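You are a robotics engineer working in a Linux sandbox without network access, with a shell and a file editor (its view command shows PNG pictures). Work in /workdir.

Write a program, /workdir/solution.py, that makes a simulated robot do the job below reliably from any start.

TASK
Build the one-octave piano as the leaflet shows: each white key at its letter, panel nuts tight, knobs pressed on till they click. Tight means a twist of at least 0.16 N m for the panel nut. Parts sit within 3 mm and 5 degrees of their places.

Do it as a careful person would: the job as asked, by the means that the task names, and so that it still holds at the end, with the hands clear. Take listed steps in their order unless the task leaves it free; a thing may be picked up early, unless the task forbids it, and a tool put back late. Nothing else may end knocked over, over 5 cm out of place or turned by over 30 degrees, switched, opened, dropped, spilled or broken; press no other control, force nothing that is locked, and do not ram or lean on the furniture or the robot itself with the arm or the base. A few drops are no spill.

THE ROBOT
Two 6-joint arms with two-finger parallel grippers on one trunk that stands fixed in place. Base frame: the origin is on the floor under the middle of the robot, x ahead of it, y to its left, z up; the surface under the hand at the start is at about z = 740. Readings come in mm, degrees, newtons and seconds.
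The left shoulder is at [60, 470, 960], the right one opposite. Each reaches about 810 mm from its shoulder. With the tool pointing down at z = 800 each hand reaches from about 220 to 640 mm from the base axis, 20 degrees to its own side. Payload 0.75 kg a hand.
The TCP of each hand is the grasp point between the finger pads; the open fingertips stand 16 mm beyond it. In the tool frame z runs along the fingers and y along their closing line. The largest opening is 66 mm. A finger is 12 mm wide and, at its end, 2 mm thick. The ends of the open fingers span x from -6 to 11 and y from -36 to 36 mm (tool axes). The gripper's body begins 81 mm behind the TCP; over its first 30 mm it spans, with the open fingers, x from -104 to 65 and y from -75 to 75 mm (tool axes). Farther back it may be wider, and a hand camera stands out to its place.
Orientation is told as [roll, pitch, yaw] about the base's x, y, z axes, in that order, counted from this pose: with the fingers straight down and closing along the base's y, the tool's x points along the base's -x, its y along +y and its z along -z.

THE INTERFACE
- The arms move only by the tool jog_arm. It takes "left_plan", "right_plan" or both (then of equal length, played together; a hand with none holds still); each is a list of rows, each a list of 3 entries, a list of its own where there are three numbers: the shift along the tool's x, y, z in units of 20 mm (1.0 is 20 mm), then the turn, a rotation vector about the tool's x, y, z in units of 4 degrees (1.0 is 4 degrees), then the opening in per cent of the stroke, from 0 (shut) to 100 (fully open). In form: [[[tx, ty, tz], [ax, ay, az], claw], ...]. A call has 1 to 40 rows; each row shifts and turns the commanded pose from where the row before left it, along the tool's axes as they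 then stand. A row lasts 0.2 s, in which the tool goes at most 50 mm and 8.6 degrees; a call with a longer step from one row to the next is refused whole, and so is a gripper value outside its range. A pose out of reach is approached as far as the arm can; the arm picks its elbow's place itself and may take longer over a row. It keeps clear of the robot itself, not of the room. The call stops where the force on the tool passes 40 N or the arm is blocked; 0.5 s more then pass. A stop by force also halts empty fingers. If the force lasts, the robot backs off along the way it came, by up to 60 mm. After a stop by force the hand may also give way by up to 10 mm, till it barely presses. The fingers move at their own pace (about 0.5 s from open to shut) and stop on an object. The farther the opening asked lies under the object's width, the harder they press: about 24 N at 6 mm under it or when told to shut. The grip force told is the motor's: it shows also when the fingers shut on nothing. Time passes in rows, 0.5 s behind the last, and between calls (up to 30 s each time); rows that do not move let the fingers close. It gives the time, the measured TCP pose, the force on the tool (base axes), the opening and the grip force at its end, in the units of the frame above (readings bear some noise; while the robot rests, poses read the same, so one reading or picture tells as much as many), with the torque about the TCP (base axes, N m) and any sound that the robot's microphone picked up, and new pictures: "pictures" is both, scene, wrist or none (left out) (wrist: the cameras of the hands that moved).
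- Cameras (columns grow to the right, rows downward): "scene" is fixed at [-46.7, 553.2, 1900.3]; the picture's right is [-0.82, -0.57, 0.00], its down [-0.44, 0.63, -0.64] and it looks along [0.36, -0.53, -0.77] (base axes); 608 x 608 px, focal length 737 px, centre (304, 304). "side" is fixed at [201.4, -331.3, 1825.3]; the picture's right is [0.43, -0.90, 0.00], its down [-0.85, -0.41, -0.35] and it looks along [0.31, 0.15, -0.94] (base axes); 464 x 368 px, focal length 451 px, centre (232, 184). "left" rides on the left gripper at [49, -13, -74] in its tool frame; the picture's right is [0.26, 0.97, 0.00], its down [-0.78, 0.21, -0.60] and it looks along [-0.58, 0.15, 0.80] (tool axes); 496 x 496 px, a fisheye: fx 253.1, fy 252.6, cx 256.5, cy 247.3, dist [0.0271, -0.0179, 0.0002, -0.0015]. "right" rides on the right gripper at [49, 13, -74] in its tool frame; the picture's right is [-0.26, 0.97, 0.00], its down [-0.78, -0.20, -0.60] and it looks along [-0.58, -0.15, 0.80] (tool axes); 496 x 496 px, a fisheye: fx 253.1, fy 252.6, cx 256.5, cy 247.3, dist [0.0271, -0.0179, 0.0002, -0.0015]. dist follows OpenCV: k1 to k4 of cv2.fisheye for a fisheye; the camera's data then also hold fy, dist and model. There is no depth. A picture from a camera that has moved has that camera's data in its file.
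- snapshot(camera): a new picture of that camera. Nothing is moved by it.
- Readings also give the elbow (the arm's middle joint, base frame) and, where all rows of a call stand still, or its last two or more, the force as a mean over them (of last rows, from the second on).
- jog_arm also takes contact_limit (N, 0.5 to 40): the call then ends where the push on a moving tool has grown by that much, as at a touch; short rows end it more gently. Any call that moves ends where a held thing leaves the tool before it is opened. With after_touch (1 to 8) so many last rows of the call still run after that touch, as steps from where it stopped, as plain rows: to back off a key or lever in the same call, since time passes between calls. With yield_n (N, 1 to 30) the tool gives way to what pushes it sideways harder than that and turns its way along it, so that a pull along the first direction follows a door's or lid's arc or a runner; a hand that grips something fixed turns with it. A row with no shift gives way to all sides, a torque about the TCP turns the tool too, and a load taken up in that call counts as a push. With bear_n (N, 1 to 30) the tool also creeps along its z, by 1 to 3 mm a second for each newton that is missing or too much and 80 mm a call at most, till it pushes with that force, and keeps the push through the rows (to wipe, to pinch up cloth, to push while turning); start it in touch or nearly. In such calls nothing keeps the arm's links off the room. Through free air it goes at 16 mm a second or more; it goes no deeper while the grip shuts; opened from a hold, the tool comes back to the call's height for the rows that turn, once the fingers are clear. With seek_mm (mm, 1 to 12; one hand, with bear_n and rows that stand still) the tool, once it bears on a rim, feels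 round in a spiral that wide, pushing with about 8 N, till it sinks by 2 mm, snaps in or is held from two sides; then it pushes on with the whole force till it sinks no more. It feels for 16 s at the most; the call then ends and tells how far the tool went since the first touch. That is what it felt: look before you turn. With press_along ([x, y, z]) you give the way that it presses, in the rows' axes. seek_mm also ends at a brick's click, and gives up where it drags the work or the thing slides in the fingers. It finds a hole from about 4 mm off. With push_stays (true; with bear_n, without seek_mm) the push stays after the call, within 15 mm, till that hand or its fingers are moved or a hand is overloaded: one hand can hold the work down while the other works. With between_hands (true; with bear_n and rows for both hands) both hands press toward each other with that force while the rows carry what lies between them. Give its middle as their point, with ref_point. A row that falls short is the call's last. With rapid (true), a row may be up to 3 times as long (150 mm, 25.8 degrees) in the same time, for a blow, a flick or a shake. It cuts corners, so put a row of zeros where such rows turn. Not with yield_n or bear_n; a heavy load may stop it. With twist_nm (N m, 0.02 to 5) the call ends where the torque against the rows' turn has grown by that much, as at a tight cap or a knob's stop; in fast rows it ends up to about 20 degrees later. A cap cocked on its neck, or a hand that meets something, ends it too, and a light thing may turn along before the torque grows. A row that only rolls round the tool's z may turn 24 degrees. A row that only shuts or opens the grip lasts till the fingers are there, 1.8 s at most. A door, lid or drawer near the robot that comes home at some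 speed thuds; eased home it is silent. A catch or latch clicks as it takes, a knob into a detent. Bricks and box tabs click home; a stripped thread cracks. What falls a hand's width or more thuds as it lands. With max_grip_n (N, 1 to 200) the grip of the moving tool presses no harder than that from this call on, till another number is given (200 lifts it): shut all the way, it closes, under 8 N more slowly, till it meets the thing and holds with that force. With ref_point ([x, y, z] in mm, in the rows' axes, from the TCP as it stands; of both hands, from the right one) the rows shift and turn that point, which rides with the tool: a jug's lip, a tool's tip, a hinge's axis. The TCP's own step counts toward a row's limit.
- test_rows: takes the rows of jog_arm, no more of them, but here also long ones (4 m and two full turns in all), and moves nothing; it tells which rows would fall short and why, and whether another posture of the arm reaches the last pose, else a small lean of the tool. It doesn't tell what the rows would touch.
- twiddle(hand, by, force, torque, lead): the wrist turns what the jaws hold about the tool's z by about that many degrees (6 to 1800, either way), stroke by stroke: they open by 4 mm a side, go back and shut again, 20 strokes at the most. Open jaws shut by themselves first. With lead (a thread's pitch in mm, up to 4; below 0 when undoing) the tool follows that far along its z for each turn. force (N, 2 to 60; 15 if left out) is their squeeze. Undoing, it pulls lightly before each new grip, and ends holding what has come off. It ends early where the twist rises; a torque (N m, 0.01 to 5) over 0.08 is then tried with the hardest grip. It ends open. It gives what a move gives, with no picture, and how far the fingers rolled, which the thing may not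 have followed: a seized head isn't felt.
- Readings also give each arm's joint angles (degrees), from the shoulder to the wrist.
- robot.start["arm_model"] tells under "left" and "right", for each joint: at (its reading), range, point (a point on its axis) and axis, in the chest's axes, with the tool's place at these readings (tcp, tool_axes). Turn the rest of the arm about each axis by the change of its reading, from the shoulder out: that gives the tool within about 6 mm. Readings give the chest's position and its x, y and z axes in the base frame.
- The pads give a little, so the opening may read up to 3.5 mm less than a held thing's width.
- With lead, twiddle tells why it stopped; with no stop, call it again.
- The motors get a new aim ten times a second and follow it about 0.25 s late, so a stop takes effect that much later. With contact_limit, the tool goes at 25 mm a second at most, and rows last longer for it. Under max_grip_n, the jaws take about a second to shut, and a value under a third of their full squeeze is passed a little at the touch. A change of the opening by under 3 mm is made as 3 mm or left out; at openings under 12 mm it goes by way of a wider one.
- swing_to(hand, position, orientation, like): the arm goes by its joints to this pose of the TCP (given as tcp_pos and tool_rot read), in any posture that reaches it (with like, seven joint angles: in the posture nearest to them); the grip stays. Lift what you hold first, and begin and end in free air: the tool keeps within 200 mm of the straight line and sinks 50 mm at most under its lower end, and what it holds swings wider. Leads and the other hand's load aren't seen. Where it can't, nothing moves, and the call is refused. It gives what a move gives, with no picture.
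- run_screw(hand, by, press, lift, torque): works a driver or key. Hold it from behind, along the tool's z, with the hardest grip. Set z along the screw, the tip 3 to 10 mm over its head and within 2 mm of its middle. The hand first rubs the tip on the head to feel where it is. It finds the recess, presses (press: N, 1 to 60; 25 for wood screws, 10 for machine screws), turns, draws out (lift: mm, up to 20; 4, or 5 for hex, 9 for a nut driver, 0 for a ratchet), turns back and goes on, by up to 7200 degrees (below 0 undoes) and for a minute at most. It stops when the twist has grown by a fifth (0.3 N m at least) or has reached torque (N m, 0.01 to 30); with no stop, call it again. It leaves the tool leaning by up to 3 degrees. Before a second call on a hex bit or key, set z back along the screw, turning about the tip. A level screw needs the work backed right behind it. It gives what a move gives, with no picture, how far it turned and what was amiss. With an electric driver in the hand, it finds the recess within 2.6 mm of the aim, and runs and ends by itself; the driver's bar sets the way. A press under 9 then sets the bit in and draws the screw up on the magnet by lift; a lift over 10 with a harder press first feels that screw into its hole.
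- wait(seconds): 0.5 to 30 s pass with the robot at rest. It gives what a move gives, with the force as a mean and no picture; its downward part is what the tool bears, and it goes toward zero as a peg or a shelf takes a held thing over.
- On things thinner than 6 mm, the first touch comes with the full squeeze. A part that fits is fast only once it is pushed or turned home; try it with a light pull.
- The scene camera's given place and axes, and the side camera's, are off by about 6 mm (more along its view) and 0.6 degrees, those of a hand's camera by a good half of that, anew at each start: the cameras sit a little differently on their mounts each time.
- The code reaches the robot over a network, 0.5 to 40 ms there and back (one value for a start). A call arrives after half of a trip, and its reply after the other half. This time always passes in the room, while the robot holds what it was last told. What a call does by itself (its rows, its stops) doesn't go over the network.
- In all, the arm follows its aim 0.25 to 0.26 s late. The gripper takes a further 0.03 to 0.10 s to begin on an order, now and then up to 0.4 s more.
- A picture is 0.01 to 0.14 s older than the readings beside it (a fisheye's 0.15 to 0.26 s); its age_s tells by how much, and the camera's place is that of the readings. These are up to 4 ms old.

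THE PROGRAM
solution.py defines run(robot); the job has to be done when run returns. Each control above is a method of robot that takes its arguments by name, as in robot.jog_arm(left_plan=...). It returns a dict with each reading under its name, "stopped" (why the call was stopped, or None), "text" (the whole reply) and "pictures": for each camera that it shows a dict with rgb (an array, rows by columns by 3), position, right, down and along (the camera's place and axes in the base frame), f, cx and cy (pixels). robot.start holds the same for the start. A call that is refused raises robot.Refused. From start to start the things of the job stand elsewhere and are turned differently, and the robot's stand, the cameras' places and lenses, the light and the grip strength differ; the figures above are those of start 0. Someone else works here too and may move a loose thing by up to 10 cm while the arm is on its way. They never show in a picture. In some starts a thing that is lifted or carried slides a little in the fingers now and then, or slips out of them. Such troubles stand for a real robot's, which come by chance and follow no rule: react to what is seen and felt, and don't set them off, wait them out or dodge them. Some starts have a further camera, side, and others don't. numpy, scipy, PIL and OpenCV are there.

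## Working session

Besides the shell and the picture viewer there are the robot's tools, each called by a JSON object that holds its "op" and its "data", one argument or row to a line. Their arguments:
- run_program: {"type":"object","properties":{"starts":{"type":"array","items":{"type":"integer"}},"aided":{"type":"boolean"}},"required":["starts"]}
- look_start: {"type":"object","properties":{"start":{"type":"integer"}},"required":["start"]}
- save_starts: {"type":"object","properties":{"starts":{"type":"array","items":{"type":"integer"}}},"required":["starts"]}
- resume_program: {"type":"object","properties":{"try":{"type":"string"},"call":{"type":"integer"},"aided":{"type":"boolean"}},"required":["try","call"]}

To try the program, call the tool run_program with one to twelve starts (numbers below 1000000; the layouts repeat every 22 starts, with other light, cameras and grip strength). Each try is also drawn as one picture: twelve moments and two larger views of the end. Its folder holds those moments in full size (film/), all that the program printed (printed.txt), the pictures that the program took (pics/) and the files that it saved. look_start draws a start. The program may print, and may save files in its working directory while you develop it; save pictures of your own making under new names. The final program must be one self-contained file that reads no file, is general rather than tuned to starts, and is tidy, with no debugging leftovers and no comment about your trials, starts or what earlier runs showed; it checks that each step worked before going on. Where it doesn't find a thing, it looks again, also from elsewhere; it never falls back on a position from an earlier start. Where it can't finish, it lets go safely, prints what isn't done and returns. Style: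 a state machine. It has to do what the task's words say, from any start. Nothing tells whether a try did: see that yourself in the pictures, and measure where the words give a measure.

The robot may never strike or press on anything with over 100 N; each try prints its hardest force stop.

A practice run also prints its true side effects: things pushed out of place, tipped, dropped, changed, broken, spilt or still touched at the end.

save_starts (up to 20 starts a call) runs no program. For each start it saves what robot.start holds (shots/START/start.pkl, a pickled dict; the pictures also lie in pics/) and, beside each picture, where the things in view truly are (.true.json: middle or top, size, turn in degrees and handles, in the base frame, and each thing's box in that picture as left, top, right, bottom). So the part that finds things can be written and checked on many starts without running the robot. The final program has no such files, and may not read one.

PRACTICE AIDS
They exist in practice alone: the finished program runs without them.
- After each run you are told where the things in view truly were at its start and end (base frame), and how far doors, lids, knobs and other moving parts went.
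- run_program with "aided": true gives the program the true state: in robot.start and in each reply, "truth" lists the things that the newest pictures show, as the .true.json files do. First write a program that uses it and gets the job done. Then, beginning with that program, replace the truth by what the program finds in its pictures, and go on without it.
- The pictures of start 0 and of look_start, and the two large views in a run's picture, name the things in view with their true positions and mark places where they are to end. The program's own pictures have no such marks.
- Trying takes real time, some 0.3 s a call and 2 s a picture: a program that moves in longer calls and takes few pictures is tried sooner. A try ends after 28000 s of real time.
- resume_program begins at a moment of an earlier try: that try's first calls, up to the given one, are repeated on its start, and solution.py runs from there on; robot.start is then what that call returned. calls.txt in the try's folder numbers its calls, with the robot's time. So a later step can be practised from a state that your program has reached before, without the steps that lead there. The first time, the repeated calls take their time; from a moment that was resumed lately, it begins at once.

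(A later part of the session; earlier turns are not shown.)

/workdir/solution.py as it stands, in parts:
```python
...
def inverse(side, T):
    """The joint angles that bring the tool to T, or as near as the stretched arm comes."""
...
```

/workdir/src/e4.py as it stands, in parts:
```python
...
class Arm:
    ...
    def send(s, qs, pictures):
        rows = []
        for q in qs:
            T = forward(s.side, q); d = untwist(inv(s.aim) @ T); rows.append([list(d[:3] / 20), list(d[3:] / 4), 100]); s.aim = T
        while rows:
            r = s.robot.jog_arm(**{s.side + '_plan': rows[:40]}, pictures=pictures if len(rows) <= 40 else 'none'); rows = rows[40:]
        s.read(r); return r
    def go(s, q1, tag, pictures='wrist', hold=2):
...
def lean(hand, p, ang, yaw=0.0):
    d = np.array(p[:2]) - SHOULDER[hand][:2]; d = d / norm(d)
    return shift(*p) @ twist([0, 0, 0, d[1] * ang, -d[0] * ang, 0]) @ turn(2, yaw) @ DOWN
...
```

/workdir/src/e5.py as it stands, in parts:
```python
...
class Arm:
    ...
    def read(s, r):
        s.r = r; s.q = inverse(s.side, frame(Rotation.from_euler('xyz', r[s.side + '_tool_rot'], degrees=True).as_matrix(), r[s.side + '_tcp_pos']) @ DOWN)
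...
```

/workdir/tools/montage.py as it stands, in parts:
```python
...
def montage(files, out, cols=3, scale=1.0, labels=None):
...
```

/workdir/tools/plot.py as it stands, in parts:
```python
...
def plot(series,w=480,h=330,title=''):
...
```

View /workdir/start0/pics/000_scene.png

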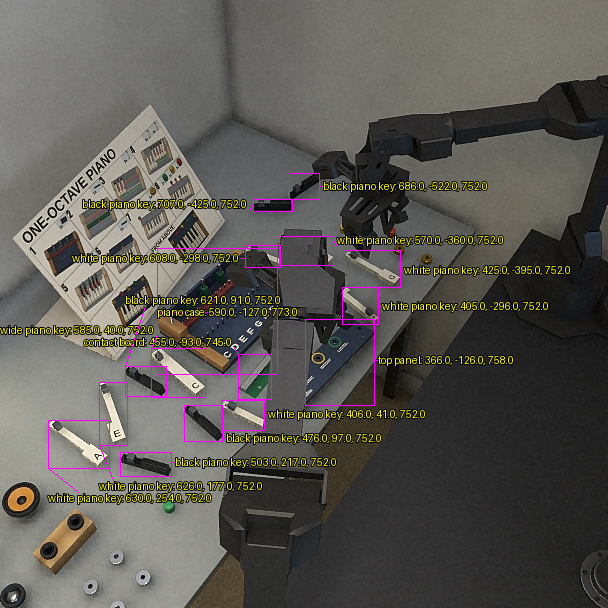

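```bash
cd /workdir; ls runs runs/005_start9 runs/007_start4 shots/0 shots/0/pics; cat src/e5.py src/e3.py; cat tools/montage.py tools/plot.py; python -c "
import json;print(json.dumps(json.load(open('shots/0/pics/000_scene.true.json')))[:5000])"
```

```text
runs:
003_start0
004_start0
004_start1
005_start2
005_start4
005_start9
006_start2
006_start4
007_start4

runs/005_start9:
calls.txt
film
film.png
log.pkl
pics
printed.txt
solution.py

runs/007_start4:
calls.txt
film
film.png
log.pkl
pics
printed.txt
solution.py

shots/0:
pics
start.pkl

shots/0/pics:
000_left.json
000_left.png
000_left.true.json
000_right.json
000_right.png
000_right.true.json
000_scene.json
000_scene.png
000_scene.true.json
000_side.json
000_side.png
000_side.true.json
import pickle
class Arm:
    def __init__(s, robot, side):
        s.robot, s.side = robot, side; s.read(robot.start); s.aim = forward(side, s.q); s.log = []
        s.sag = np.array([0, -.35, 0, 0, -.3, 0.]); s.band = np.array([.17, .85, .55, .3, .45, .3])
    def read(s, r):
        s.r = r; s.q = inverse(s.side, frame(Rotation.from_euler('xyz', r[s.side + '_tool_rot'], degrees=True).as_matrix(), r[s.side + '_tcp_pos']) @ DOWN)
    def send(s, qs, pictures):
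        rows = []
        for q in qs:
            T = forward(s.side, q); d = untwist(inv(s.aim) @ T); rows.append([list(d[:3] / 20), list(d[3:] / 4), 100]); s.aim = T
        while rows:
            r = s.robot.jog_arm(**{s.side + '_plan': rows[:40]}, pictures=pictures if len(rows) <= 40 else 'none'); rows = rows[40:]
        s.read(r); return r
    def go(s, q1, tag, pictures='wrist', hold=2):
        q0 = s.q; d = untwist(inv(forward(s.side, q0)) @ forward(s.side, q1)); n = int(max(norm(d[:3]) / 25, np.abs(q1 - q0).sum() / 6)) + 1
        sign = np.sign(q1 - q0) * (np.abs(q1 - q0) > .02)
        qs = [q0 + (q1 - q0) * k / n + s.sag + sign * s.band for k in range(0 if n > 1 else 1, n + 1)]
        push = qs[-1]; qs += [push] * hold + [q1 + s.sag] * 2
        r = s.send(qs, pictures)
        s.log.append((tag, q0, q1, push, s.q, dict(r)))
        err = (q1 - s.q); 
        if tag == 'fine':
            e = np.clip(err, -.3, .3) * np.abs(sign); s.sag += .35 * e; s.band += .25 * e * sign
        elif tag == 'trim':
            s.sag += .5 * err * np.abs(sign)
        return r
def lean(hand, p, ang, yaw=0.0):
    d = np.array(p[:2]) - SHOULDER[hand][:2]; d = d / norm(d)
    return shift(*p) @ twist([0, 0, 0, d[1] * ang, -d[0] * ang, 0]) @ turn(2, yaw) @ DOWN

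def run(robot):
    A = Arm(robot, 'right'); log = []
    home = inverse('right', lean('right', [480, -170, 850], 10, 0)); A.go(home, 'look', 'none'); A.go(home, 'look', 'none')
    base = home + A.sag; B = A.band
    def do(u, n=1):
        r = A.send([base + u * B] * n, 'none'); log.append((r['clock'], u * B, A.q - home, r['right_contact_force']))
    try:
        for u in np.r_[np.arange(0, 3, .12), np.arange(3, -3, -.12), np.arange(-3, 0, .12)]: do(u)
        for u in (3, 2, -3, -2, 1, 0.5):
            for k in range(4): do(u)
            for k in range(3): do(u, 10)
    finally:
        pickle.dump(log, open('log.pkl', 'wb'))
def lean(hand, p, ang, yaw=0.0):
    sh = SHOULDER[hand][:2]
    d = np.array(p[:2]) - sh; d = d / np.linalg.norm(d)
    return rv(np.array([d[1], -d[0], 0]) * ang) @ rv([0, 0, yaw]) @ R0
def reach(hand, p, yaw, lo=0):
    for a in range(lo, 50, 2):
        R = lean(hand, p, a, yaw); q = ik(hand, p, R)
        if q is not None and q[2] > 38: return R
def run(robot):
    D = Dev(robot)
    T = robot.start['truth']
    get = lambda n: [t for t in T if t['name'] == n]
    c = get('piano case')[0]; cx, cy, _ = c['centre']
    try:
        D.go('left', [300, 350, 1000], R0, tag='park')
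        def look(p, yaw, lo=0, claw=None, hand='right'):
            p = np.array(p, float); R = reach(hand, p, yaw, lo)
            if R is None: return
            q0 = ik(hand, *D.cmd[hand]); q1 = ik(hand, p, R)
            if abs(q0[5] - q1[5]) > 150:
                D.go(hand, D.cmd[hand][0], reach(hand, D.cmd[hand][0], 20))
            D.go(hand, p, R, claw, tag='look'); D.snap(hand)
        for p, yaw, lo in [([cx - 30, cy, 900], 0, 0), ([cx + 20, cy - 40, 860], 0, 0), ([cx + 50, cy - 80, 845], 0, 0), ([cx + 40, cy + 30, 850], 0, 0),
                           ([cx - 60, cy - 50, 815], 0, 0), ([cx - 50, cy + 40, 820], 0, 0), ([cx - 110, cy, 800], 0, 15),
                           ([cx - 40, cy - 90, 830], 45, 0), ([cx, cy - 60, 850], 90, 0), ([cx + 30, cy - 140, 820], 90, 0), ([cx - 30, cy - 170, 800], 90, 20),
                           ([cx - 40, cy - 40, 850], 140, 0), ([cx - 20, cy - 40, 850], 175, 0), ([cx - 90, cy - 40, 820], 175, 0), ([cx - 60, cy, 850], 90, 0), ([cx - 60, cy, 850], 0, 0), ([cx - 60, cy + 30, 850], -45, 0), ([cx - 60, cy, 830], -90, 0)]:
            look(p, yaw, lo)
        b = get('contact board')[0]['centre']; pn = get('top panel')[0]['centre']
        for p, yaw, lo in [([b[0], b[1], 820], -90, 0), ([b[0] + 20, b[1], 800], 0, 0), ([b[0], b[1] - 70, 795], 90, 0), ([b[0] - 30, b[1], 810], 170, 0),
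                           ([pn[0], pn[1], 850], 170, 0), ([pn[0] + 80, pn[1], 815], 170, -20), ([pn[0], pn[1] - 100, 810], 90, 0), ([pn[0], pn[1] - 160, 805], 90, 25), ([pn[0] + 20, pn[1], 850], 0, 0), ([pn[0] + 20, pn[1] - 60, 810], 0, 0), ([pn[0] - 20, pn[1], 810], 0, 25)]:
            look(p, yaw, lo)
        for t in get('white piano key') + get('black piano key'):
            x, y, _ = t['centre']
            if y > -200 or x > 640: continue
            for yaw in (0, 80):
                look([x, y - 10, 810], yaw)
        look([330, -500, 800], 0); look([420, -520, 800], 0); look([420, -520, 800], 60)
        for claw in (100, 75, 50, 30, 18, 0):
            look([330, -500, 900], 0, claw=claw)
        a = math.radians(c['yaw']); ex = np.array([math.cos(a), math.sin(a), 0]); ey = np.array([-math.sin(a), math.cos(a), 0])
        g = np.array([cx, cy, 0]) + ex * 108 - ey * 35
        R = rz(c['yaw'] + 90) @ R0
        D.go('right', g + [0, 0, 860], R, 70); D.go('right', g + [0, 0, 810], R, 70); D.snap('right')
        D.go('right', g + [0, 0, 775], R, 70, step=10); D.snap('right')
        D.go('right', g + [0, 0, 775], R, 0); D.go('right', g + [0, 0, 775], R, 0); D.snap('right')
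        for k in range(1, 7):
            r = D.go('right', g + [-10.5 * k, 0, 775], R, 0, step=4, tag='pull'); print([t for t in r['truth'] if t['name'] == 'piano case'])
        D.snap('right')
        for k in range(1, 4):
            r = D.go('right', g + [-63, 0, 775 + 12 * k], R, 0, step=4, tag='lift'); D.snap('scene'); print([t for t in D.r['truth'] if t['name'] == 'piano case'])
        D.go('right', g + [-63, 0, 775], R, 0, step=4)
        D.go('right', g + [-63, 0, 775], R, 70); D.go('right', g + [-63, 0, 900], R, 70)
    finally:
        D.save()
import sys, cv2, numpy as np
def montage(files, out, cols=3, scale=1.0, labels=None):
    ims=[cv2.imread(f) if isinstance(f,str) else f for f in files]
    ims=[cv2.resize(i,None,fx=scale,fy=scale,interpolation=cv2.INTER_CUBIC if scale>1 else cv2.INTER_AREA) for i in ims]
    h=max(i.shape[0] for i in ims); w=max(i.shape[1] for i in ims)
    rows=(len(ims)+cols-1)//cols
    M=np.zeros((rows*h,cols*w,3),np.uint8)
    for k,i in enumerate(ims):
        r,c=divmod(k,cols); M[r*h:r*h+i.shape[0],c*w:c*w+i.shape[1]]=i
        lab=labels[k] if labels else (files[k][-28:] if isinstance(files[k],str) else str(k))
        cv2.putText(M,str(lab),(c*w+3,r*h+14),cv2.FONT_HERSHEY_SIMPLEX,0.45,(0,255,255),1)
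    cv2.imwrite(out,M)
if __name__=='__main__':
    montage(sys.argv[4:],sys.argv[1],int(sys.argv[2]),float(sys.argv[3]))
import cv2,numpy as np
def plot(series,w=480,h=330,title=''):
    im=np.full((h,w,3),255,np.uint8); X=np.concatenate([s[0] for s in series]); Y=np.concatenate([s[1] for s in series])
    x0,x1,y0,y1=X.min(),X.max()+1e-9,Y.min(),Y.max()+1e-9; f=lambda x,y:(int(35+(x-x0)/(x1-x0)*(w-45)),int(h-20-(y-y0)/(y1-y0)*(h-35)))
    for v in np.linspace(0,1,5):
        cv2.line(im,f(x0,y0+v*(y1-y0)),f(x1,y0+v*(y1-y0)),(225,225,225)); cv2.putText(im,'%.2f'%(y0+v*(y1-y0)),(0,f(x0,y0+v*(y1-y0))[1]),0,.35,0); cv2.putText(im,'%.2f'%(x0+v*(x1-x0)),(f(x0+v*(x1-x0),0)[0]-14,h-5),0,.35,0)
    for (x,y),c in zip(series,[(200,0,0),(0,0,220),(0,150,0),(0,140,200),(150,0,150),(0,0,0)]):
        p=[f(*v) for v in zip(x,y)]; cv2.polylines(im,[np.array(p)],False,c,1,cv2.LINE_AA)
        for q in p: cv2.circle(im,q,2,c,-1)
    cv2.putText(im,title,(50,14),0,.45,0); return im
{"time_s": 0.0, "things": [{"name": "piano case", "centre": [590.0, -127.0, 773.0], "size": [236.0, 164.0, 66.0], "yaw": -92.0, "tilt": 0, "foot_top_z": [740.0, 806.0], "box": [157, 248, 277, 374]}, {"name": "contact board", "centre": [455.0, -93.0, 745.0], "size": [188.0, 39.0, 10.0], "yaw": -88.0, "tilt": 0, "foot_top_z": [740.0, 750.0], "box": [238, 354, 271, 399]}, {"name": "white piano key", "centre": [570.0, -360.0, 752.0], "size": [23.0, 128.0, 25.0], "yaw": -91.0, "tilt": 0, "foot_top_z": [740.0, 765.0], "box": [279, 236, 333, 265]}, {"name": "white piano key", "centre": [406.0, 41.0, 752.0], "size": [23.0, 128.0, 25.0], "yaw": -84.0, "tilt": 0, "foot_top_z": [740.0, 765.0], "box": [221, 400, 264, 430]}, {"name": "white piano key", "centre": [626.0, 177.0, 752.0], "size": [23.0, 128.0, 25.0], "yaw": -120.0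, "tilt": 0, "foot_top_z": [740.0, 765.0], "box": [99, 382, 127, 445]}, {"name": "white piano key", "centre": [608.0, -298.0, 752.0], "size": [23.0, 128.0, 25.0], "yaw": -82.0, "tilt": 0, "foot_top_z": [740.0, 765.0], "box": [245, 245, 280, 267]}, {"name": "white piano key", "centre": [425.0, -395.0, 752.0], "size": [23.0, 128.0, 25.0], "yaw": -93.0, "tilt": 0, "foot_top_z": [740.0, 765.0], "box": [345, 250, 400, 287]}, {"name": "white piano key", "centre": [630.0, 254.0, 752.0], "size": [23.0, 128.0, 25.0], "yaw": -90.0, "tilt": 0, "foot_top_z": [740.0, 765.0], "box": [48, 420, 109, 468]}, {"name": "white piano key", "centre": [405.0, -296.0, 752.0], "size": [23.0, 128.0, 25.0], "yaw": 77.0, "tilt": 0, "foot_top_z": [740.0, 765.0], "box": [342, 287, 378, 324]}, {"name": "wide piano key", "centre": [585.0, 40.0, 752.0], "size": [23.0, 128.0, 25.0], "yaw": -98.0, "tilt": 0, "foot_top_z": [740.0, 765.0], "box": [151, 348, 205, 397]}, {"name": "black piano key", "centre": [621.0, 91.0, 752.0], "size": [12.0, 88.0, 25.0], "yaw": -88.0, "tilt": 0, "foot_top_z": [740.0, 765.0], "box": [125, 366, 166, 396]}, {"name": "black piano key", "centre": [476.0, 97.0, 752.0], "size": [12.0, 88.0, 25.0], "yaw": -98.0, "tilt": 0, "foot_top_z": [740.0, 765.0], "box": [184, 405, 222, 441]}, {"name": "black piano key", "centre": [707.0, -425.0, 752.0], "size": [12.0, 88.0, 25.0], "yaw": -55.0, "tilt": 0, "foot_top_z": [740.0, 765.0], "box": [253, 199, 292, 211]}, {"name": "black piano key", "centre": [503.0, 217.0, 752.0], "size": [12.0, 88.0, 25.0], "yaw": -72.0, "tilt": 0, "foot_top_z": [740.0, 765.0], "box": [120, 452, 171, 476]}, {"name": "black piano key", "centre": [686.0, -522.0, 752.0], "size": [12.0, 88.0, 25.0], "yaw": -10.0, "tilt": 0, "foot_top_z": [740.0, 765.0], "box": [289, 173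, 319, 199]}, {"name": "top panel", "centre": [366.0, -126.0, 758.0], "size": [236.0, 58.0, 8.0], "yaw": -95.0, "tilt": 0, "foot_top_z": [754.0, 762.0], "box": [305, 319, 374, 405]}]}
```

```bash
cd /workdir; ls runs/005_start9/pics | head -100 | tr '\n' ' '; python - <<'E'
import glob,sys
sys.path.insert(0,'tools')
from montage import montage
f=sorted(glob.glob('runs/005_start9/pics/*right.png')); print(len(f))
sel=[f[i] for i in (1,6,19,23,len(f)-21,len(f)-19)]
montage(sel,'tmp/a.png',3,1.0)
E
```

```text
000_left.json 000_left.png 000_right.json 000_right.png 000_scene.json 000_scene.png 000_side.json 000_side.png 004_right.json 004_right.png 006_right.json 006_right.png 008_right.json 008_right.png 010_right.json 010_right.png 013_right.json 013_right.png 015_right.json 015_right.png 017_right.json 017_right.png 019_right.json 019_right.png 022_right.json 022_right.png 024_right.json 024_right.png 026_right.json 026_right.png 029_right.json 029_right.png 031_right.json 031_right.png 033_right.json 033_right.png 036_right.json 036_right.png 038_right.json 038_right.png 041_right.json 041_right.png 043_right.json 043_right.png 045_right.json 045_right.png 048_right.json 048_right.png 050_right.json 050_right.png 053_right.json 053_right.png 055_right.json 055_right.png 057_right.json 057_right.png 060_right.json 060_right.png 062_right.json 062_right.png 065_right.json 065_right.png 067_right.json 067_right.png 069_right.json 069_right.png 072_right.json 072_right.png 074_right.json 074_right.png 077_right.json 077_right.png 079_right.json 079_right.png 082_right.json 082_right.png 084_right.json 084_right.png 087_right.json 087_right.png 089_right.json 089_right.png 092_right.json 092_right.png 094_right.json 094_right.png 096_right.json 096_right.png 099_right.json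 099_right.png 101_right.json 101_right.png 103_right.json 103_right.png 105_right.json 105_right.png 107_right.json 107_right.png 109_right.json 109_right.png 51
```

View /workdir/tmp/a.png

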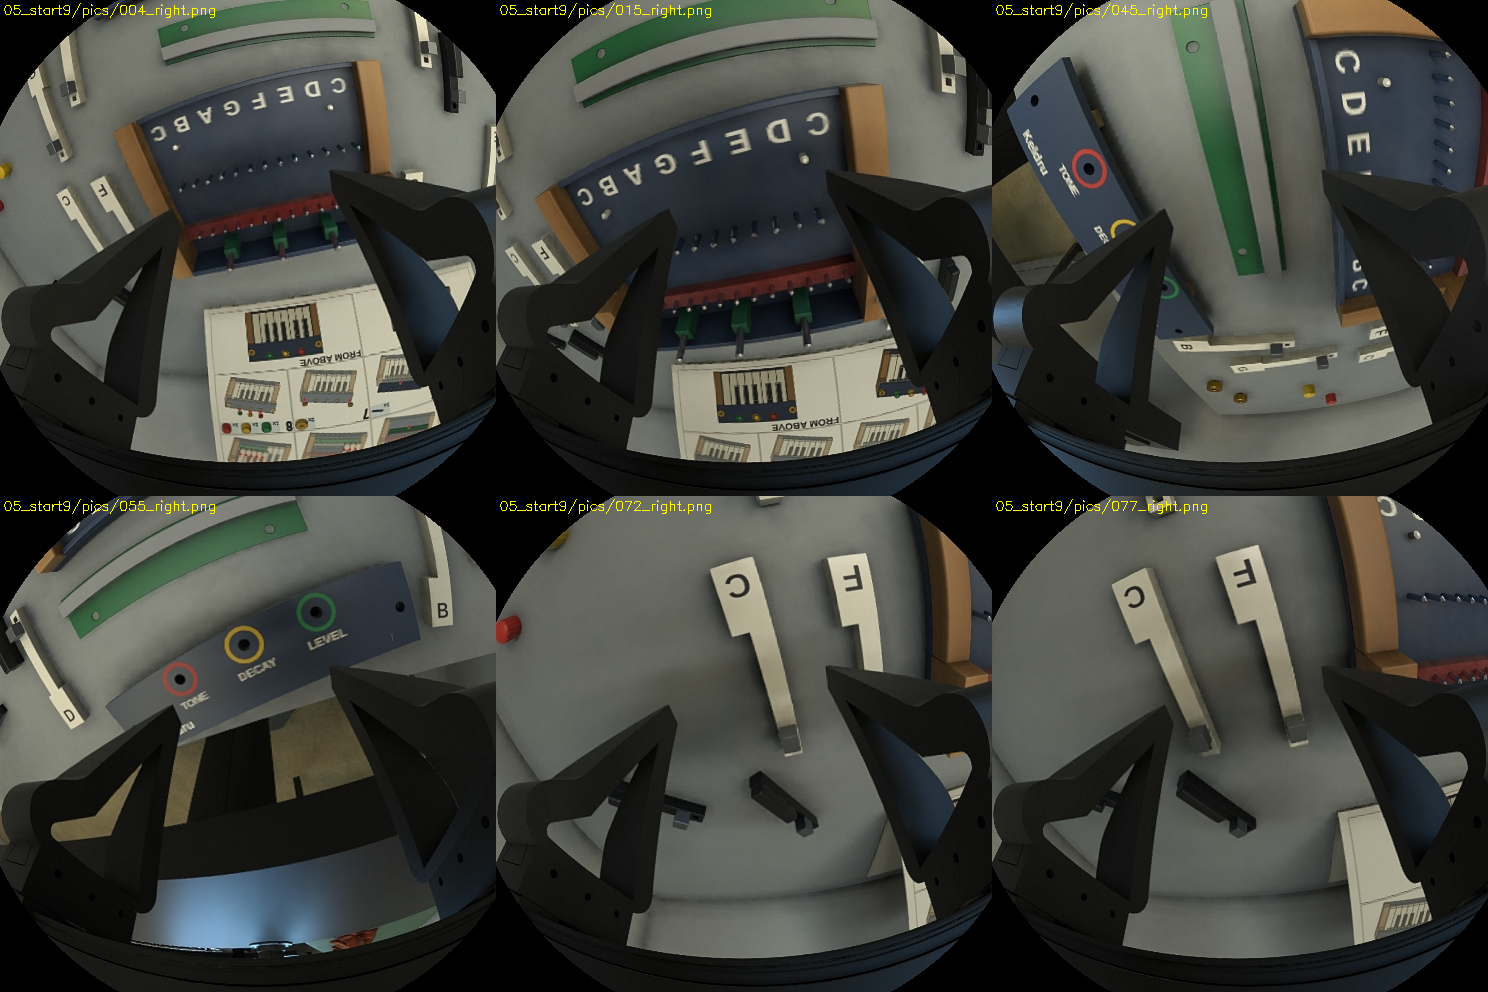

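```bash
cd /workdir; python - <<'E'
import pickle,numpy as np
np.set_printoptions(suppress=True,linewidth=200,precision=2)
L=pickle.load(open('runs/007_start4/log.pkl','rb'))
for i,(t,u,q,f) in enumerate(L[:100]): 
    if i<62: print(i,'%.1f'%t,u,q)
for i,(t,u,q,f) in list(enumerate(L))[100:]: print(i,'%.1f'%t,u[1:2],q)
E
```

```text
0 8.1 [0. 0. 0. 0. 0. 0.] [-0.02  0.4  -0.2  -0.02  0.35 -0.08]
1 8.8 [0.02 0.1  0.07 0.04 0.05 0.04] [-0.02  0.4  -0.24 -0.04  0.38  0.03]
2 9.5 [0.04 0.2  0.13 0.07 0.11 0.07] [-0.01  0.34 -0.17 -0.08  0.02  0.13]
3 10.2 [0.06 0.31 0.2  0.11 0.16 0.11] [-0.02  0.35 -0.17 -0.11  0.15  0.15]
4 10.9 [0.08 0.41 0.26 0.14 0.22 0.14] [ 0.02  0.35 -0.15 -0.14  0.13  0.31]
5 11.7 [0.1  0.51 0.33 0.18 0.27 0.18] [ 0.09  0.34 -0.09 -0.18  0.58  0.54]
6 12.4 [0.12 0.61 0.4  0.22 0.32 0.22] [ 0.1   0.39 -0.13 -0.08  0.51  0.49]
7 13.1 [0.14 0.71 0.46 0.25 0.38 0.25] [0.16 0.41 0.07 0.23 0.34 0.48]
8 13.9 [0.16 0.82 0.53 0.29 0.43 0.29] [0.16 0.38 0.29 0.29 0.37 0.36]
9 14.6 [0.18 0.92 0.59 0.32 0.49 0.32] [0.17 0.41 0.26 0.26 0.5  0.4 ]
10 15.3 [0.2  1.02 0.66 0.36 0.54 0.36] [0.13 0.49 0.24 0.34 0.53 0.32]
11 16.0 [0.22 1.12 0.73 0.4  0.59 0.4 ] [0.15 0.43 0.55 0.34 0.27 0.35]
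12 16.7 [0.24 1.22 0.79 0.43 0.65 0.43] [0.16 0.74 0.47 0.27 0.82 0.45]
13 17.4 [0.27 1.33 0.86 0.47 0.7  0.47] [0.14 0.84 0.41 0.35 0.86 0.39]
14 18.2 [0.29 1.43 0.92 0.5  0.76 0.5 ] [0.21 1.06 0.43 0.27 0.9  0.62]
15 18.9 [0.31 1.53 0.99 0.54 0.81 0.54] [0.25 1.08 0.49 0.24 0.82 0.78]
16 19.6 [0.33 1.63 1.06 0.58 0.86 0.58] [0.27 1.11 0.48 0.31 0.87 0.77]
17 20.3 [0.35 1.73 1.12 0.61 0.92 0.61] [0.33 1.38 0.48 0.25 1.38 0.91]
18 21.0 [0.37 1.84 1.19 0.65 0.97 0.65] [0.33 1.38 0.48 0.25 1.38 0.91]
19 21.8 [0.39 1.94 1.25 0.68 1.03 0.68] [0.33 1.52 0.45 0.65 1.39 0.8 ]
20 22.6 [0.41 2.04 1.32 0.72 1.08 0.72] [0.3  1.53 0.66 0.72 1.26 0.73]
21 23.4 [0.43 2.14 1.39 0.76 1.13 0.76] [0.32 1.54 0.82 0.7  1.23 0.78]
22 24.1 [0.45 2.24 1.45 0.79 1.19 0.79] [0.34 1.79 1.01 0.64 1.56 0.86]
23 24.8 [0.47 2.35 1.52 0.83 1.24 0.83] [0.31 1.85 0.92 0.71 1.67 0.8 ]
24 25.5 [0.49 2.45 1.58 0.86 1.3  0.86] [0.36 1.99 0.99 0.6  1.52 1.  ]
25 26.2 [0.51 2.55 1.65 0.9  1.35 0.9 ] [0.4  1.98 1.04 0.6  1.48 1.05]
26 27.0 [0.49 2.45 1.58 0.86 1.3  0.86] [0.38 2.03 0.99 0.67 1.56 0.99]
27 27.7 [0.47 2.35 1.52 0.83 1.24 0.83] [0.38 2.08 1.01 0.65 1.64 1.02]
28 28.4 [0.45 2.24 1.45 0.79 1.19 0.79] [0.39 2.05 1.07 0.55 1.66 1.08]
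29 29.1 [0.43 2.14 1.39 0.76 1.13 0.76] [0.4  2.07 1.   0.77 1.46 0.96]
30 29.9 [0.41 2.04 1.32 0.72 1.08 0.72] [0.4  2.04 1.06 0.63 1.26 0.92]
31 30.6 [0.39 1.94 1.25 0.68 1.03 0.68] [0.41 2.08 0.95 0.61 1.47 0.95]
32 31.3 [0.37 1.84 1.19 0.65 0.97 0.65] [0.38 2.05 1.04 0.43 1.04 0.9 ]
33 32.0 [0.35 1.73 1.12 0.61 0.92 0.61] [0.36 2.04 1.03 0.42 1.05 0.99]
34 32.7 [0.33 1.63 1.06 0.58 0.86 0.58] [0.36 2.05 0.97 0.54 1.05 0.72]
35 33.4 [0.31 1.53 0.99 0.54 0.81 0.54] [0.37 1.99 0.97 0.54 1.1  0.73]
36 34.1 [0.29 1.43 0.92 0.5  0.76 0.5 ] [0.4  2.   0.9  0.24 0.98 0.82]
37 34.9 [0.27 1.33 0.86 0.47 0.7  0.47] [0.39 2.04 0.8  0.29 0.77 0.76]
38 35.6 [0.24 1.22 0.79 0.43 0.65 0.43] [0.39 2.01 0.75 0.33 0.71 0.63]
39 36.3 [0.22 1.12 0.73 0.4  0.59 0.4 ] [0.41 2.01 0.71 0.34 0.75 0.54]
40 37.0 [0.2  1.02 0.66 0.36 0.54 0.36] [0.37 1.98 0.72 0.45 0.71 0.45]
41 37.7 [0.18 0.92 0.59 0.32 0.49 0.32] [0.35 1.99 0.51 0.37 0.47 0.34]
42 38.4 [0.16 0.82 0.53 0.29 0.43 0.29] [0.27 1.99 0.46 0.38 0.52 0.25]
43 39.1 [0.14 0.71 0.46 0.25 0.38 0.25] [0.25 1.88 0.25 0.42 0.69 0.2 ]
44 39.8 [0.12 0.61 0.4  0.22 0.32 0.22] [0.23 1.85 0.2  0.06 0.37 0.35]
45 40.5 [0.1  0.51 0.33 0.18 0.27 0.18] [ 0.25  1.79  0.23 -0.02  0.32  0.42]
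46 41.3 [0.08 0.41 0.26 0.14 0.22 0.14] [ 0.28  1.59  0.12 -0.02  0.28  0.32]
47 42.0 [0.06 0.31 0.2  0.11 0.16 0.11] [ 0.21  1.54  0.15 -0.01  0.3   0.25]
48 42.7 [0.04 0.2  0.13 0.07 0.11 0.07] [0.2  1.32 0.15 0.   0.02 0.2 ]
49 43.4 [0.02 0.1  0.07 0.04 0.05 0.04] [ 0.08  1.33  0.08  0.04  0.07 -0.04]
50 44.1 [-0. -0. -0. -0. -0. -0.] [ 0.07  1.08  0.01  0.03  0.04 -0.08]
51 44.8 [-0.02 -0.1  -0.07 -0.04 -0.05 -0.04] [-0.04  1.04 -0.01  0.16  0.04 -0.26]
52 45.5 [-0.04 -0.2  -0.13 -0.07 -0.11 -0.07] [-0.02  0.91 -0.09 -0.24 -0.02 -0.04]
53 46.2 [-0.06 -0.31 -0.2  -0.11 -0.16 -0.11] [-0.01  0.88 -0.12 -0.31 -0.04  0.  ]
54 47.0 [-0.08 -0.41 -0.26 -0.14 -0.22 -0.14] [ 0.01  0.79 -0.22 -0.35 -0.07  0.03]
55 47.7 [-0.1  -0.51 -0.33 -0.18 -0.27 -0.18] [-0.03  0.57 -0.19 -0.27 -0.15 -0.18]
56 48.4 [-0.12 -0.61 -0.4  -0.22 -0.32 -0.22] [-0.02  0.56 -0.25 -0.27 -0.09 -0.17]
57 49.1 [-0.14 -0.71 -0.46 -0.25 -0.38 -0.25] [-0.05  0.51 -0.31 -0.23 -0.12 -0.23]
58 49.8 [-0.16 -0.82 -0.53 -0.29 -0.43 -0.29] [-0.14  0.44 -0.58 -0.23 -0.   -0.43]
59 50.5 [-0.18 -0.92 -0.59 -0.32 -0.49 -0.32] [-0.11  0.39 -0.82 -0.26  0.07 -0.51]
60 51.2 [-0.2  -1.02 -0.66 -0.36 -0.54 -0.36] [-0.24  0.13 -0.83 -0.21 -0.52 -0.74]
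61 52.0 [-0.22 -1.12 -0.73 -0.4  -0.59 -0.4 ] [-0.27  0.04 -0.73 -0.17 -0.66 -0.81]
100 80.3 [2.55] [0.31 1.95 0.8  0.59 1.54 0.66]
101 81.0 [2.55] [0.38 1.98 1.03 0.63 1.5  0.71]
102 81.7 [2.55] [0.39 1.96 1.11 0.63 1.44 0.72]
103 82.4 [2.55] [0.39 1.95 1.16 0.63 1.39 0.71]
104 84.9 [2.55] [0.4  1.97 1.21 0.61 1.47 0.75]
105 87.4 [2.55] [0.39 2.   1.23 0.68 1.49 0.7 ]
106 89.9 [2.55] [0.42 2.1  1.19 0.58 1.49 0.79]
107 90.8 [1.7] [0.39 2.   1.09 0.38 1.45 0.76]
108 91.5 [1.7] [0.4  1.99 1.08 0.4  1.33 0.75]
109 92.2 [1.7] [0.39 2.01 1.01 0.4  1.39 0.74]
110 92.9 [1.7] [0.42 1.99 1.   0.33 1.34 0.81]
111 95.4 [1.7] [0.39 1.99 0.89 0.43 1.39 0.72]
112 97.9 [1.7] [0.39 1.92 0.93 0.45 1.28 0.7 ]
113 100.4 [1.7] [0.38 1.93 0.82 0.45 1.38 0.69]
```

```bash
cd /workdir; cat lib/*.py > tmp/lib.py; python - <<'E'
import pickle
exec(open('tmp/lib.py').read())
np.set_printoptions(suppress=True,linewidth=200,precision=2)
L=pickle.load(open('runs/006_start4/log.pkl','rb'))
for tag,q0,q1,push,q,r in L[22:50]:
    j=np.array(r['right_joint angles'])[[0,1,3,4,5,6]]
    print(tag,'step',q1-q0,'err',q-q1,'j-q',j-q)
print(L[30][5]['text'])
E
cat runs/007_start4/calls.txt | head -5
```

```text
trim step [-0.03 -0.84  1.16 -0.27 -1.69  0.3 ] err [ 0.    0.67 -0.37 -0.07 -0.13  0.14] j-q [ 0.    0.01  0.06 -0.03 -0.04 -0.04]
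trim step [-0.   -0.67  0.37  0.07  0.13 -0.14] err [-0.01  0.15  0.06  0.17 -0.01 -0.11] j-q [ 0.01  0.03  0.03  0.03 -0.06 -0.08]
trim step [ 0.01 -0.15 -0.06 -0.17  0.01  0.11] err [-0.02  0.13 -0.42 -0.01  0.11 -0.06] j-q [ 0.02 -0.05  0.01  0.01  0.02 -0.14]
fine step [ 0.07 -0.06  0.68 -0.27 -0.63  0.49] err [-0.05 -0.23  0.38 -0.3   0.16  0.34] j-q [-0.    0.04 -0.05  0.08  0.09 -0.07]
fine step [ 0.14 -0.06  0.04  0.51 -0.47 -0.43] err [-0.03  0.04  0.16  0.37  0.05 -0.36] j-q [-0.02 -0.04  0.05 -0.09  0.01  0.02]
fine step [-0.07  0.01 -0.41 -0.29  0.17  0.16] err [-0.08 -0.02  0.21  0.19  0.09 -0.14] j-q [ 0.04 -0.02  0.05  0.01  0.04 -0.  ]
fine step [ 0.66  0.13 -0.54 -1.46  0.29  1.74] err [ 0.05 -0.11 -0.33 -0.07  0.4   0.12] j-q [ 0.02 -0.04  0.02  0.13  0.05 -0.17]
fine step [-0.16 -0.15  0.76  0.45 -0.69 -0.5 ] err [-0.05  0.12 -0.07 -0.22 -0.16  0.14] j-q [-0.07 -0.01  0.03  0.11  0.01 -0.2 ]
fine step [-0.07 -0.   -0.16  0.37  0.38 -0.39] err [ 0.09 -0.05  0.1  -0.07 -0.02  0.04] j-q [-0.09  0.04 -0.11  0.1   0.05 -0.25]
fine step [ 0.07  0.48 -0.54 -1.21 -0.03  1.71] err [-0.12 -0.15  0.28  0.03 -0.49 -0.06] j-q [-0.04 -0.08  0.05 -0.02 -0.04 -0.01]
fine step [ 0.07  0.14 -0.28  0.62  0.73 -0.28] err [ 0.04 -0.24  0.14 -0.01  0.08 -0.15] j-q [-0.05  0.02 -0.11 -0.03  0.06 -0.08]
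fine step [-0.08  0.15  0.04  0.36 -0.21 -0.32] err [-0.04 -0.05  0.34 -0.01 -0.16 -0.11] j-q [-0.03  0.02  0.01  0.12 -0.07 -0.16]
fine step [ 0.08  0.48 -1.11 -0.67  0.23  0.13] err [-0.08  0.04 -0.14  0.02  0.12  0.13] j-q [-0.02 -0.    0.07 -0.03 -0.03 -0.02]
fine step [-0.19  0.05  0.26  0.53 -0.26 -0.91] err [ 0.14  0.03  0.06  0.07  0.03 -0.09] j-q [ 0.03  0.02 -0.06  0.07  0.1  -0.12]
fine step [-0.16 -0.2   0.22  0.34 -0.17 -0.22] err [-0.    0.17 -0.24 -0.04  0.06  0.14] j-q [-0.01  0.05 -0.04 -0.03  0.11 -0.04]
fine step [-0.18 -0.32  1.65  0.76 -1.86 -0.44] err [ 0.08 -0.03  0.12 -0.12 -0.28  0.41] j-q [-0.01  0.   -0.    0.02  0.06 -0.1 ]
fine step [ 0.07  0.06 -0.51  0.15  0.7  -0.62] err [ 0.02  0.13 -0.13  0.02  0.16 -0.14] j-q [ 0.    0.01 -0.06 -0.05  0.   -0.05]
fine step [-0.02 -0.1  -0.19 -0.2   0.29  0.32] err [ 0.04 -0.12  0.04 -0.17 -0.18  0.2 ] j-q [-0.01  0.02  0.09  0.12 -0.01 -0.07]
fine step [ 0.11  0.22 -0.8   0.64  0.88  0.01] err [-0.02 -0.16  0.13  0.34  0.18 -0.31] j-q [-0.    0.06 -0.14  0.04  0.12 -0.07]
fine step [-0.19 -0.2   0.23  0.03 -0.13 -0.14] err [ 0.05  0.01 -0.14 -0.16 -0.02 -0.05] j-q [ 0.04  0.05 -0.03  0.07  0.07 -0.08]
fine step [-0.14 -0.06  0.29  0.12 -0.06 -0.12] err [-0.13  0.01  0.02  0.06 -0.04 -0.05] j-q [ 0.01 -0.   -0.04 -0.01  0.07 -0.02]
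fine step [-0.08  0.51 -1.67 -0.21  1.27 -0.09] err [ 0.08  0.29 -0.44 -0.01  0.21 -0.13] j-q [ 0.01 -0.   -0.03  0.1   0.09 -0.09]
fine step [-0.06 -0.25  0.74 -0.13 -0.26  0.32] err [ 0.06  0.05  0.15 -0.18 -0.33  0.09] j-q [ 0.01  0.   -0.02  0.01  0.08 -0.1 ]
fine step [-0.01 -0.21  0.2   0.22  0.11 -0.27] err [ 0.01  0.08 -0.15  0.03 -0.27  0.18] j-q [ 0.01  0.04  0.03  0.07  0.04 -0.11]
fine step [-0.19 -0.24  0.13  0.2  -0.2  -0.49] err [-0.19 -0.02  0.18  0.16  0.05 -0.04] j-q [-0.    0.    0.02  0.01  0.09  0.02]
fine step [ 0.4   0.17 -0.49 -0.38  0.58  0.49] err [-0.01  0.   -0.26  0.25  0.27 -0.28] j-q [ 0.01  0.03 -0.03  0.05  0.03 -0.09]
fine step [ 0.03  0.09  0.13 -0.35 -0.11  0.26] err [ 0.08 -0.03 -0.48  0.08  0.29 -0.1 ] j-q [ 0.01 -0.03  0.02 -0.09 -0.04  0.04]
fine step [-0.03 -1.08  1.84 -0.38 -0.86  0.76] err [ 0.04  0.69 -0.27  0.06 -0.13 -0.13] j-q [ 0.   -0.04  0.05  0.13 -0.05 -0.18]
clock: 121.7
left_tcp_pos: [300.0, 350.7, 1002.3]
left_tool_rot: [-1.2, -0.7, 0.0]
left_contact_force: [0.1, 0.8, -0.8]
left_ft_torque: [-0.02, -0.02, 0.01]
left_finger_gap: 65.9
left_grip_force: 0.0
left_joint angles: [25.8, -16.7, 0.0, 118.8, 0.8, 76.8, 25.6]
left_elbow: [34.1, 483.0, 1264.0]
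right_tcp_pos: [532.0, -172.9, 810.7]
right_tool_rot: [8.4, -13.9, -1.2]
right_contact_force: [1.1, 1.2, 0.3]
right_ft_torque: [-0.02, 0.11, -0.02]
right_finger_gap: 65.9
right_grip_force: 0.0
right_joint angles: [32.3, 40.6, 0.0, 78.6, -0.7, 44.6, 32.8]
right_elbow: [262.9, -341.1, 1149.0]
right joints allow a turn about the tool's z of: [140.0, -200.0]
chest position: [0.0, -0.1, 960.0]
chest axes: [[1.0, 0.0, 0.0], [0.0, 1.0, 0.0], [0.0, 0.0, 1.0]]
1 5.8 s jog_arm
2 7.4 s jog_arm
3 8.1 s jog_arm
4 8.8 s jog_arm
5 9.5 s jog_arm
```

```bash
cd /workdir; cat > src/e6.py <<'E'
def run(robot):
    A = Arm(robot, 'right'); log = []
    home = inverse('right', lean('right', [480, -170, 850], 10, 0)); A.go(home, 'look', 'none'); A.go(home, 'look', 'none')
    base = home + A.sag; E = np.eye(6)
    def do(tag, us):
        r = A.send([base + u for u in us], 'none'); log.append((tag, us[-1], A.q - home, np.array(r['right_joint angles'])[[0,1,3,4,5,6]] - home))
    try:
        for j, step in ((5, .1), (4, .06), (3, .08), (2, .07), (0, .04)):
            for kick in (0, 3):
                do('reset', [-E[j] * step * 10] * 2)
                for k in range(22):
                    u = E[j] * step * k
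                    do((j, kick), [u + kick * E[5], u] if kick else [u])
    finally:
        pickle.dump(log, open('log.pkl', 'wb'))
E
(cat lib/*.py; sed '/^def run/,$d' src/e4.py; cat src/e6.py) > solution.py
```

```text
(no output)
```

{"op": "run_program", "data": {
  "starts": [4],
  "aided": true
}}

```text
start 4: the program ran to its end; ended at 196 s after 232 calls; force stops 0; side effects: none; picture: runs/008_start4/film.png
truly, at the start (base frame, mm): piano case middle [574.0, -155.0, 773.0], turned -95.0 degrees; contact board middle [422.0, -157.0, 745.0], turned -93.0 degrees; white piano key middle [548.0, -359.0, 752.0], turned -86.0 degrees; white piano key middle [391.0, 23.0, 752.0], turned -95.0 degrees; white piano key middle [538.0, 139.0, 752.0], turned -91.0 degrees; white piano key middle [546.0, -316.0, 752.0], turned -91.0 degrees; white piano key middle [398.0, -377.0, 752.0], turned -70.0 degrees; white piano key middle [565.0, 222.0, 752.0], turned 47.0 degrees; white piano key middle [352.0, -290.0, 752.0], turned -93.0 degrees; wide piano key middle [630.0, 38.0, 752.0], turned -79.0 degrees; black piano key middle [548.0, 96.0, 752.0], turned -99.0 degrees; black piano key middle [365.0, 86.0, 752.0], turned 84.0 degrees; black piano key middle [574.0, -448.0, 752.0], turned 43.0 degrees; black piano key middle [395.0, 167.0, 752.0], turned -118.0 degrees; black piano key middle [530.0, -545.0, 752.0], turned 172.0 degrees; top panel middle [316.0, -128.0, 758.0], turned -94.0 degrees
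truly, at the end (base frame, mm): piano case middle [574.0, -155.0, 773.0], turned -95.0 degrees; contact board middle [422.0, -157.0, 745.0], turned -93.0 degrees; white piano key middle [548.0, -359.0, 752.0], turned -86.0 degrees; white piano key middle [391.0, 23.0, 752.0], turned -95.0 degrees; white piano key middle [538.0, 139.0, 752.0], turned -91.0 degrees; white piano key middle [546.0, -316.0, 752.0], turned -91.0 degrees; white piano key middle [398.0, -377.0, 752.0], turned -70.0 degrees; white piano key middle [565.0, 222.0, 752.0], turned 47.0 degrees; white piano key middle [352.0, -290.0, 752.0], turned -93.0 degrees; wide piano key middle [630.0, 38.0, 752.0], turned -79.0 degrees; black piano key middle [548.0, 96.0, 752.0], turned -99.0 degrees; black piano key middle [365.0, 86.0, 752.0], turned 84.0 degrees; black piano key middle [574.0, -448.0, 752.0], turned 43.0 degrees; black piano key middle [395.0, 167.0, 752.0], turned -118.0 degrees; black piano key middle [530.0, -545.0, 752.0], turned 172.0 degrees; top panel middle [316.0, -128.0, 758.0], turned -94.0 degrees
```

```bash
cd /workdir; python - <<'E'
import pickle,numpy as np,sys
sys.path.insert(0,'tools')
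from plot import plot
from montage import montage
L=pickle.load(open('runs/008_start4/log.pkl','rb'))
ims=[]
for j in (5,4,3,2,0):
    S=[]
    for kick in (0,3):
        D=[l for l in L if l[0]==(j,kick)]
        S.append((np.array([l[1][j] for l in D]),np.array([l[2][j] for l in D])))
    S.append((S[0][0],S[0][0]))
    ims.append(plot(S,title='joint %d blue plain, red kick'%j))
D=[l for l in L if l[0]==(4,0)]
ims.append(plot([(np.array([l[1][4] for l in D]),np.array([l[2][k] for l in D])) for k in range(6)],title='all joints in q5 ramp'))
montage(ims,'tmp/a.png',3,1.0,labels=['']*6)
E
```

```text
(no output)
```

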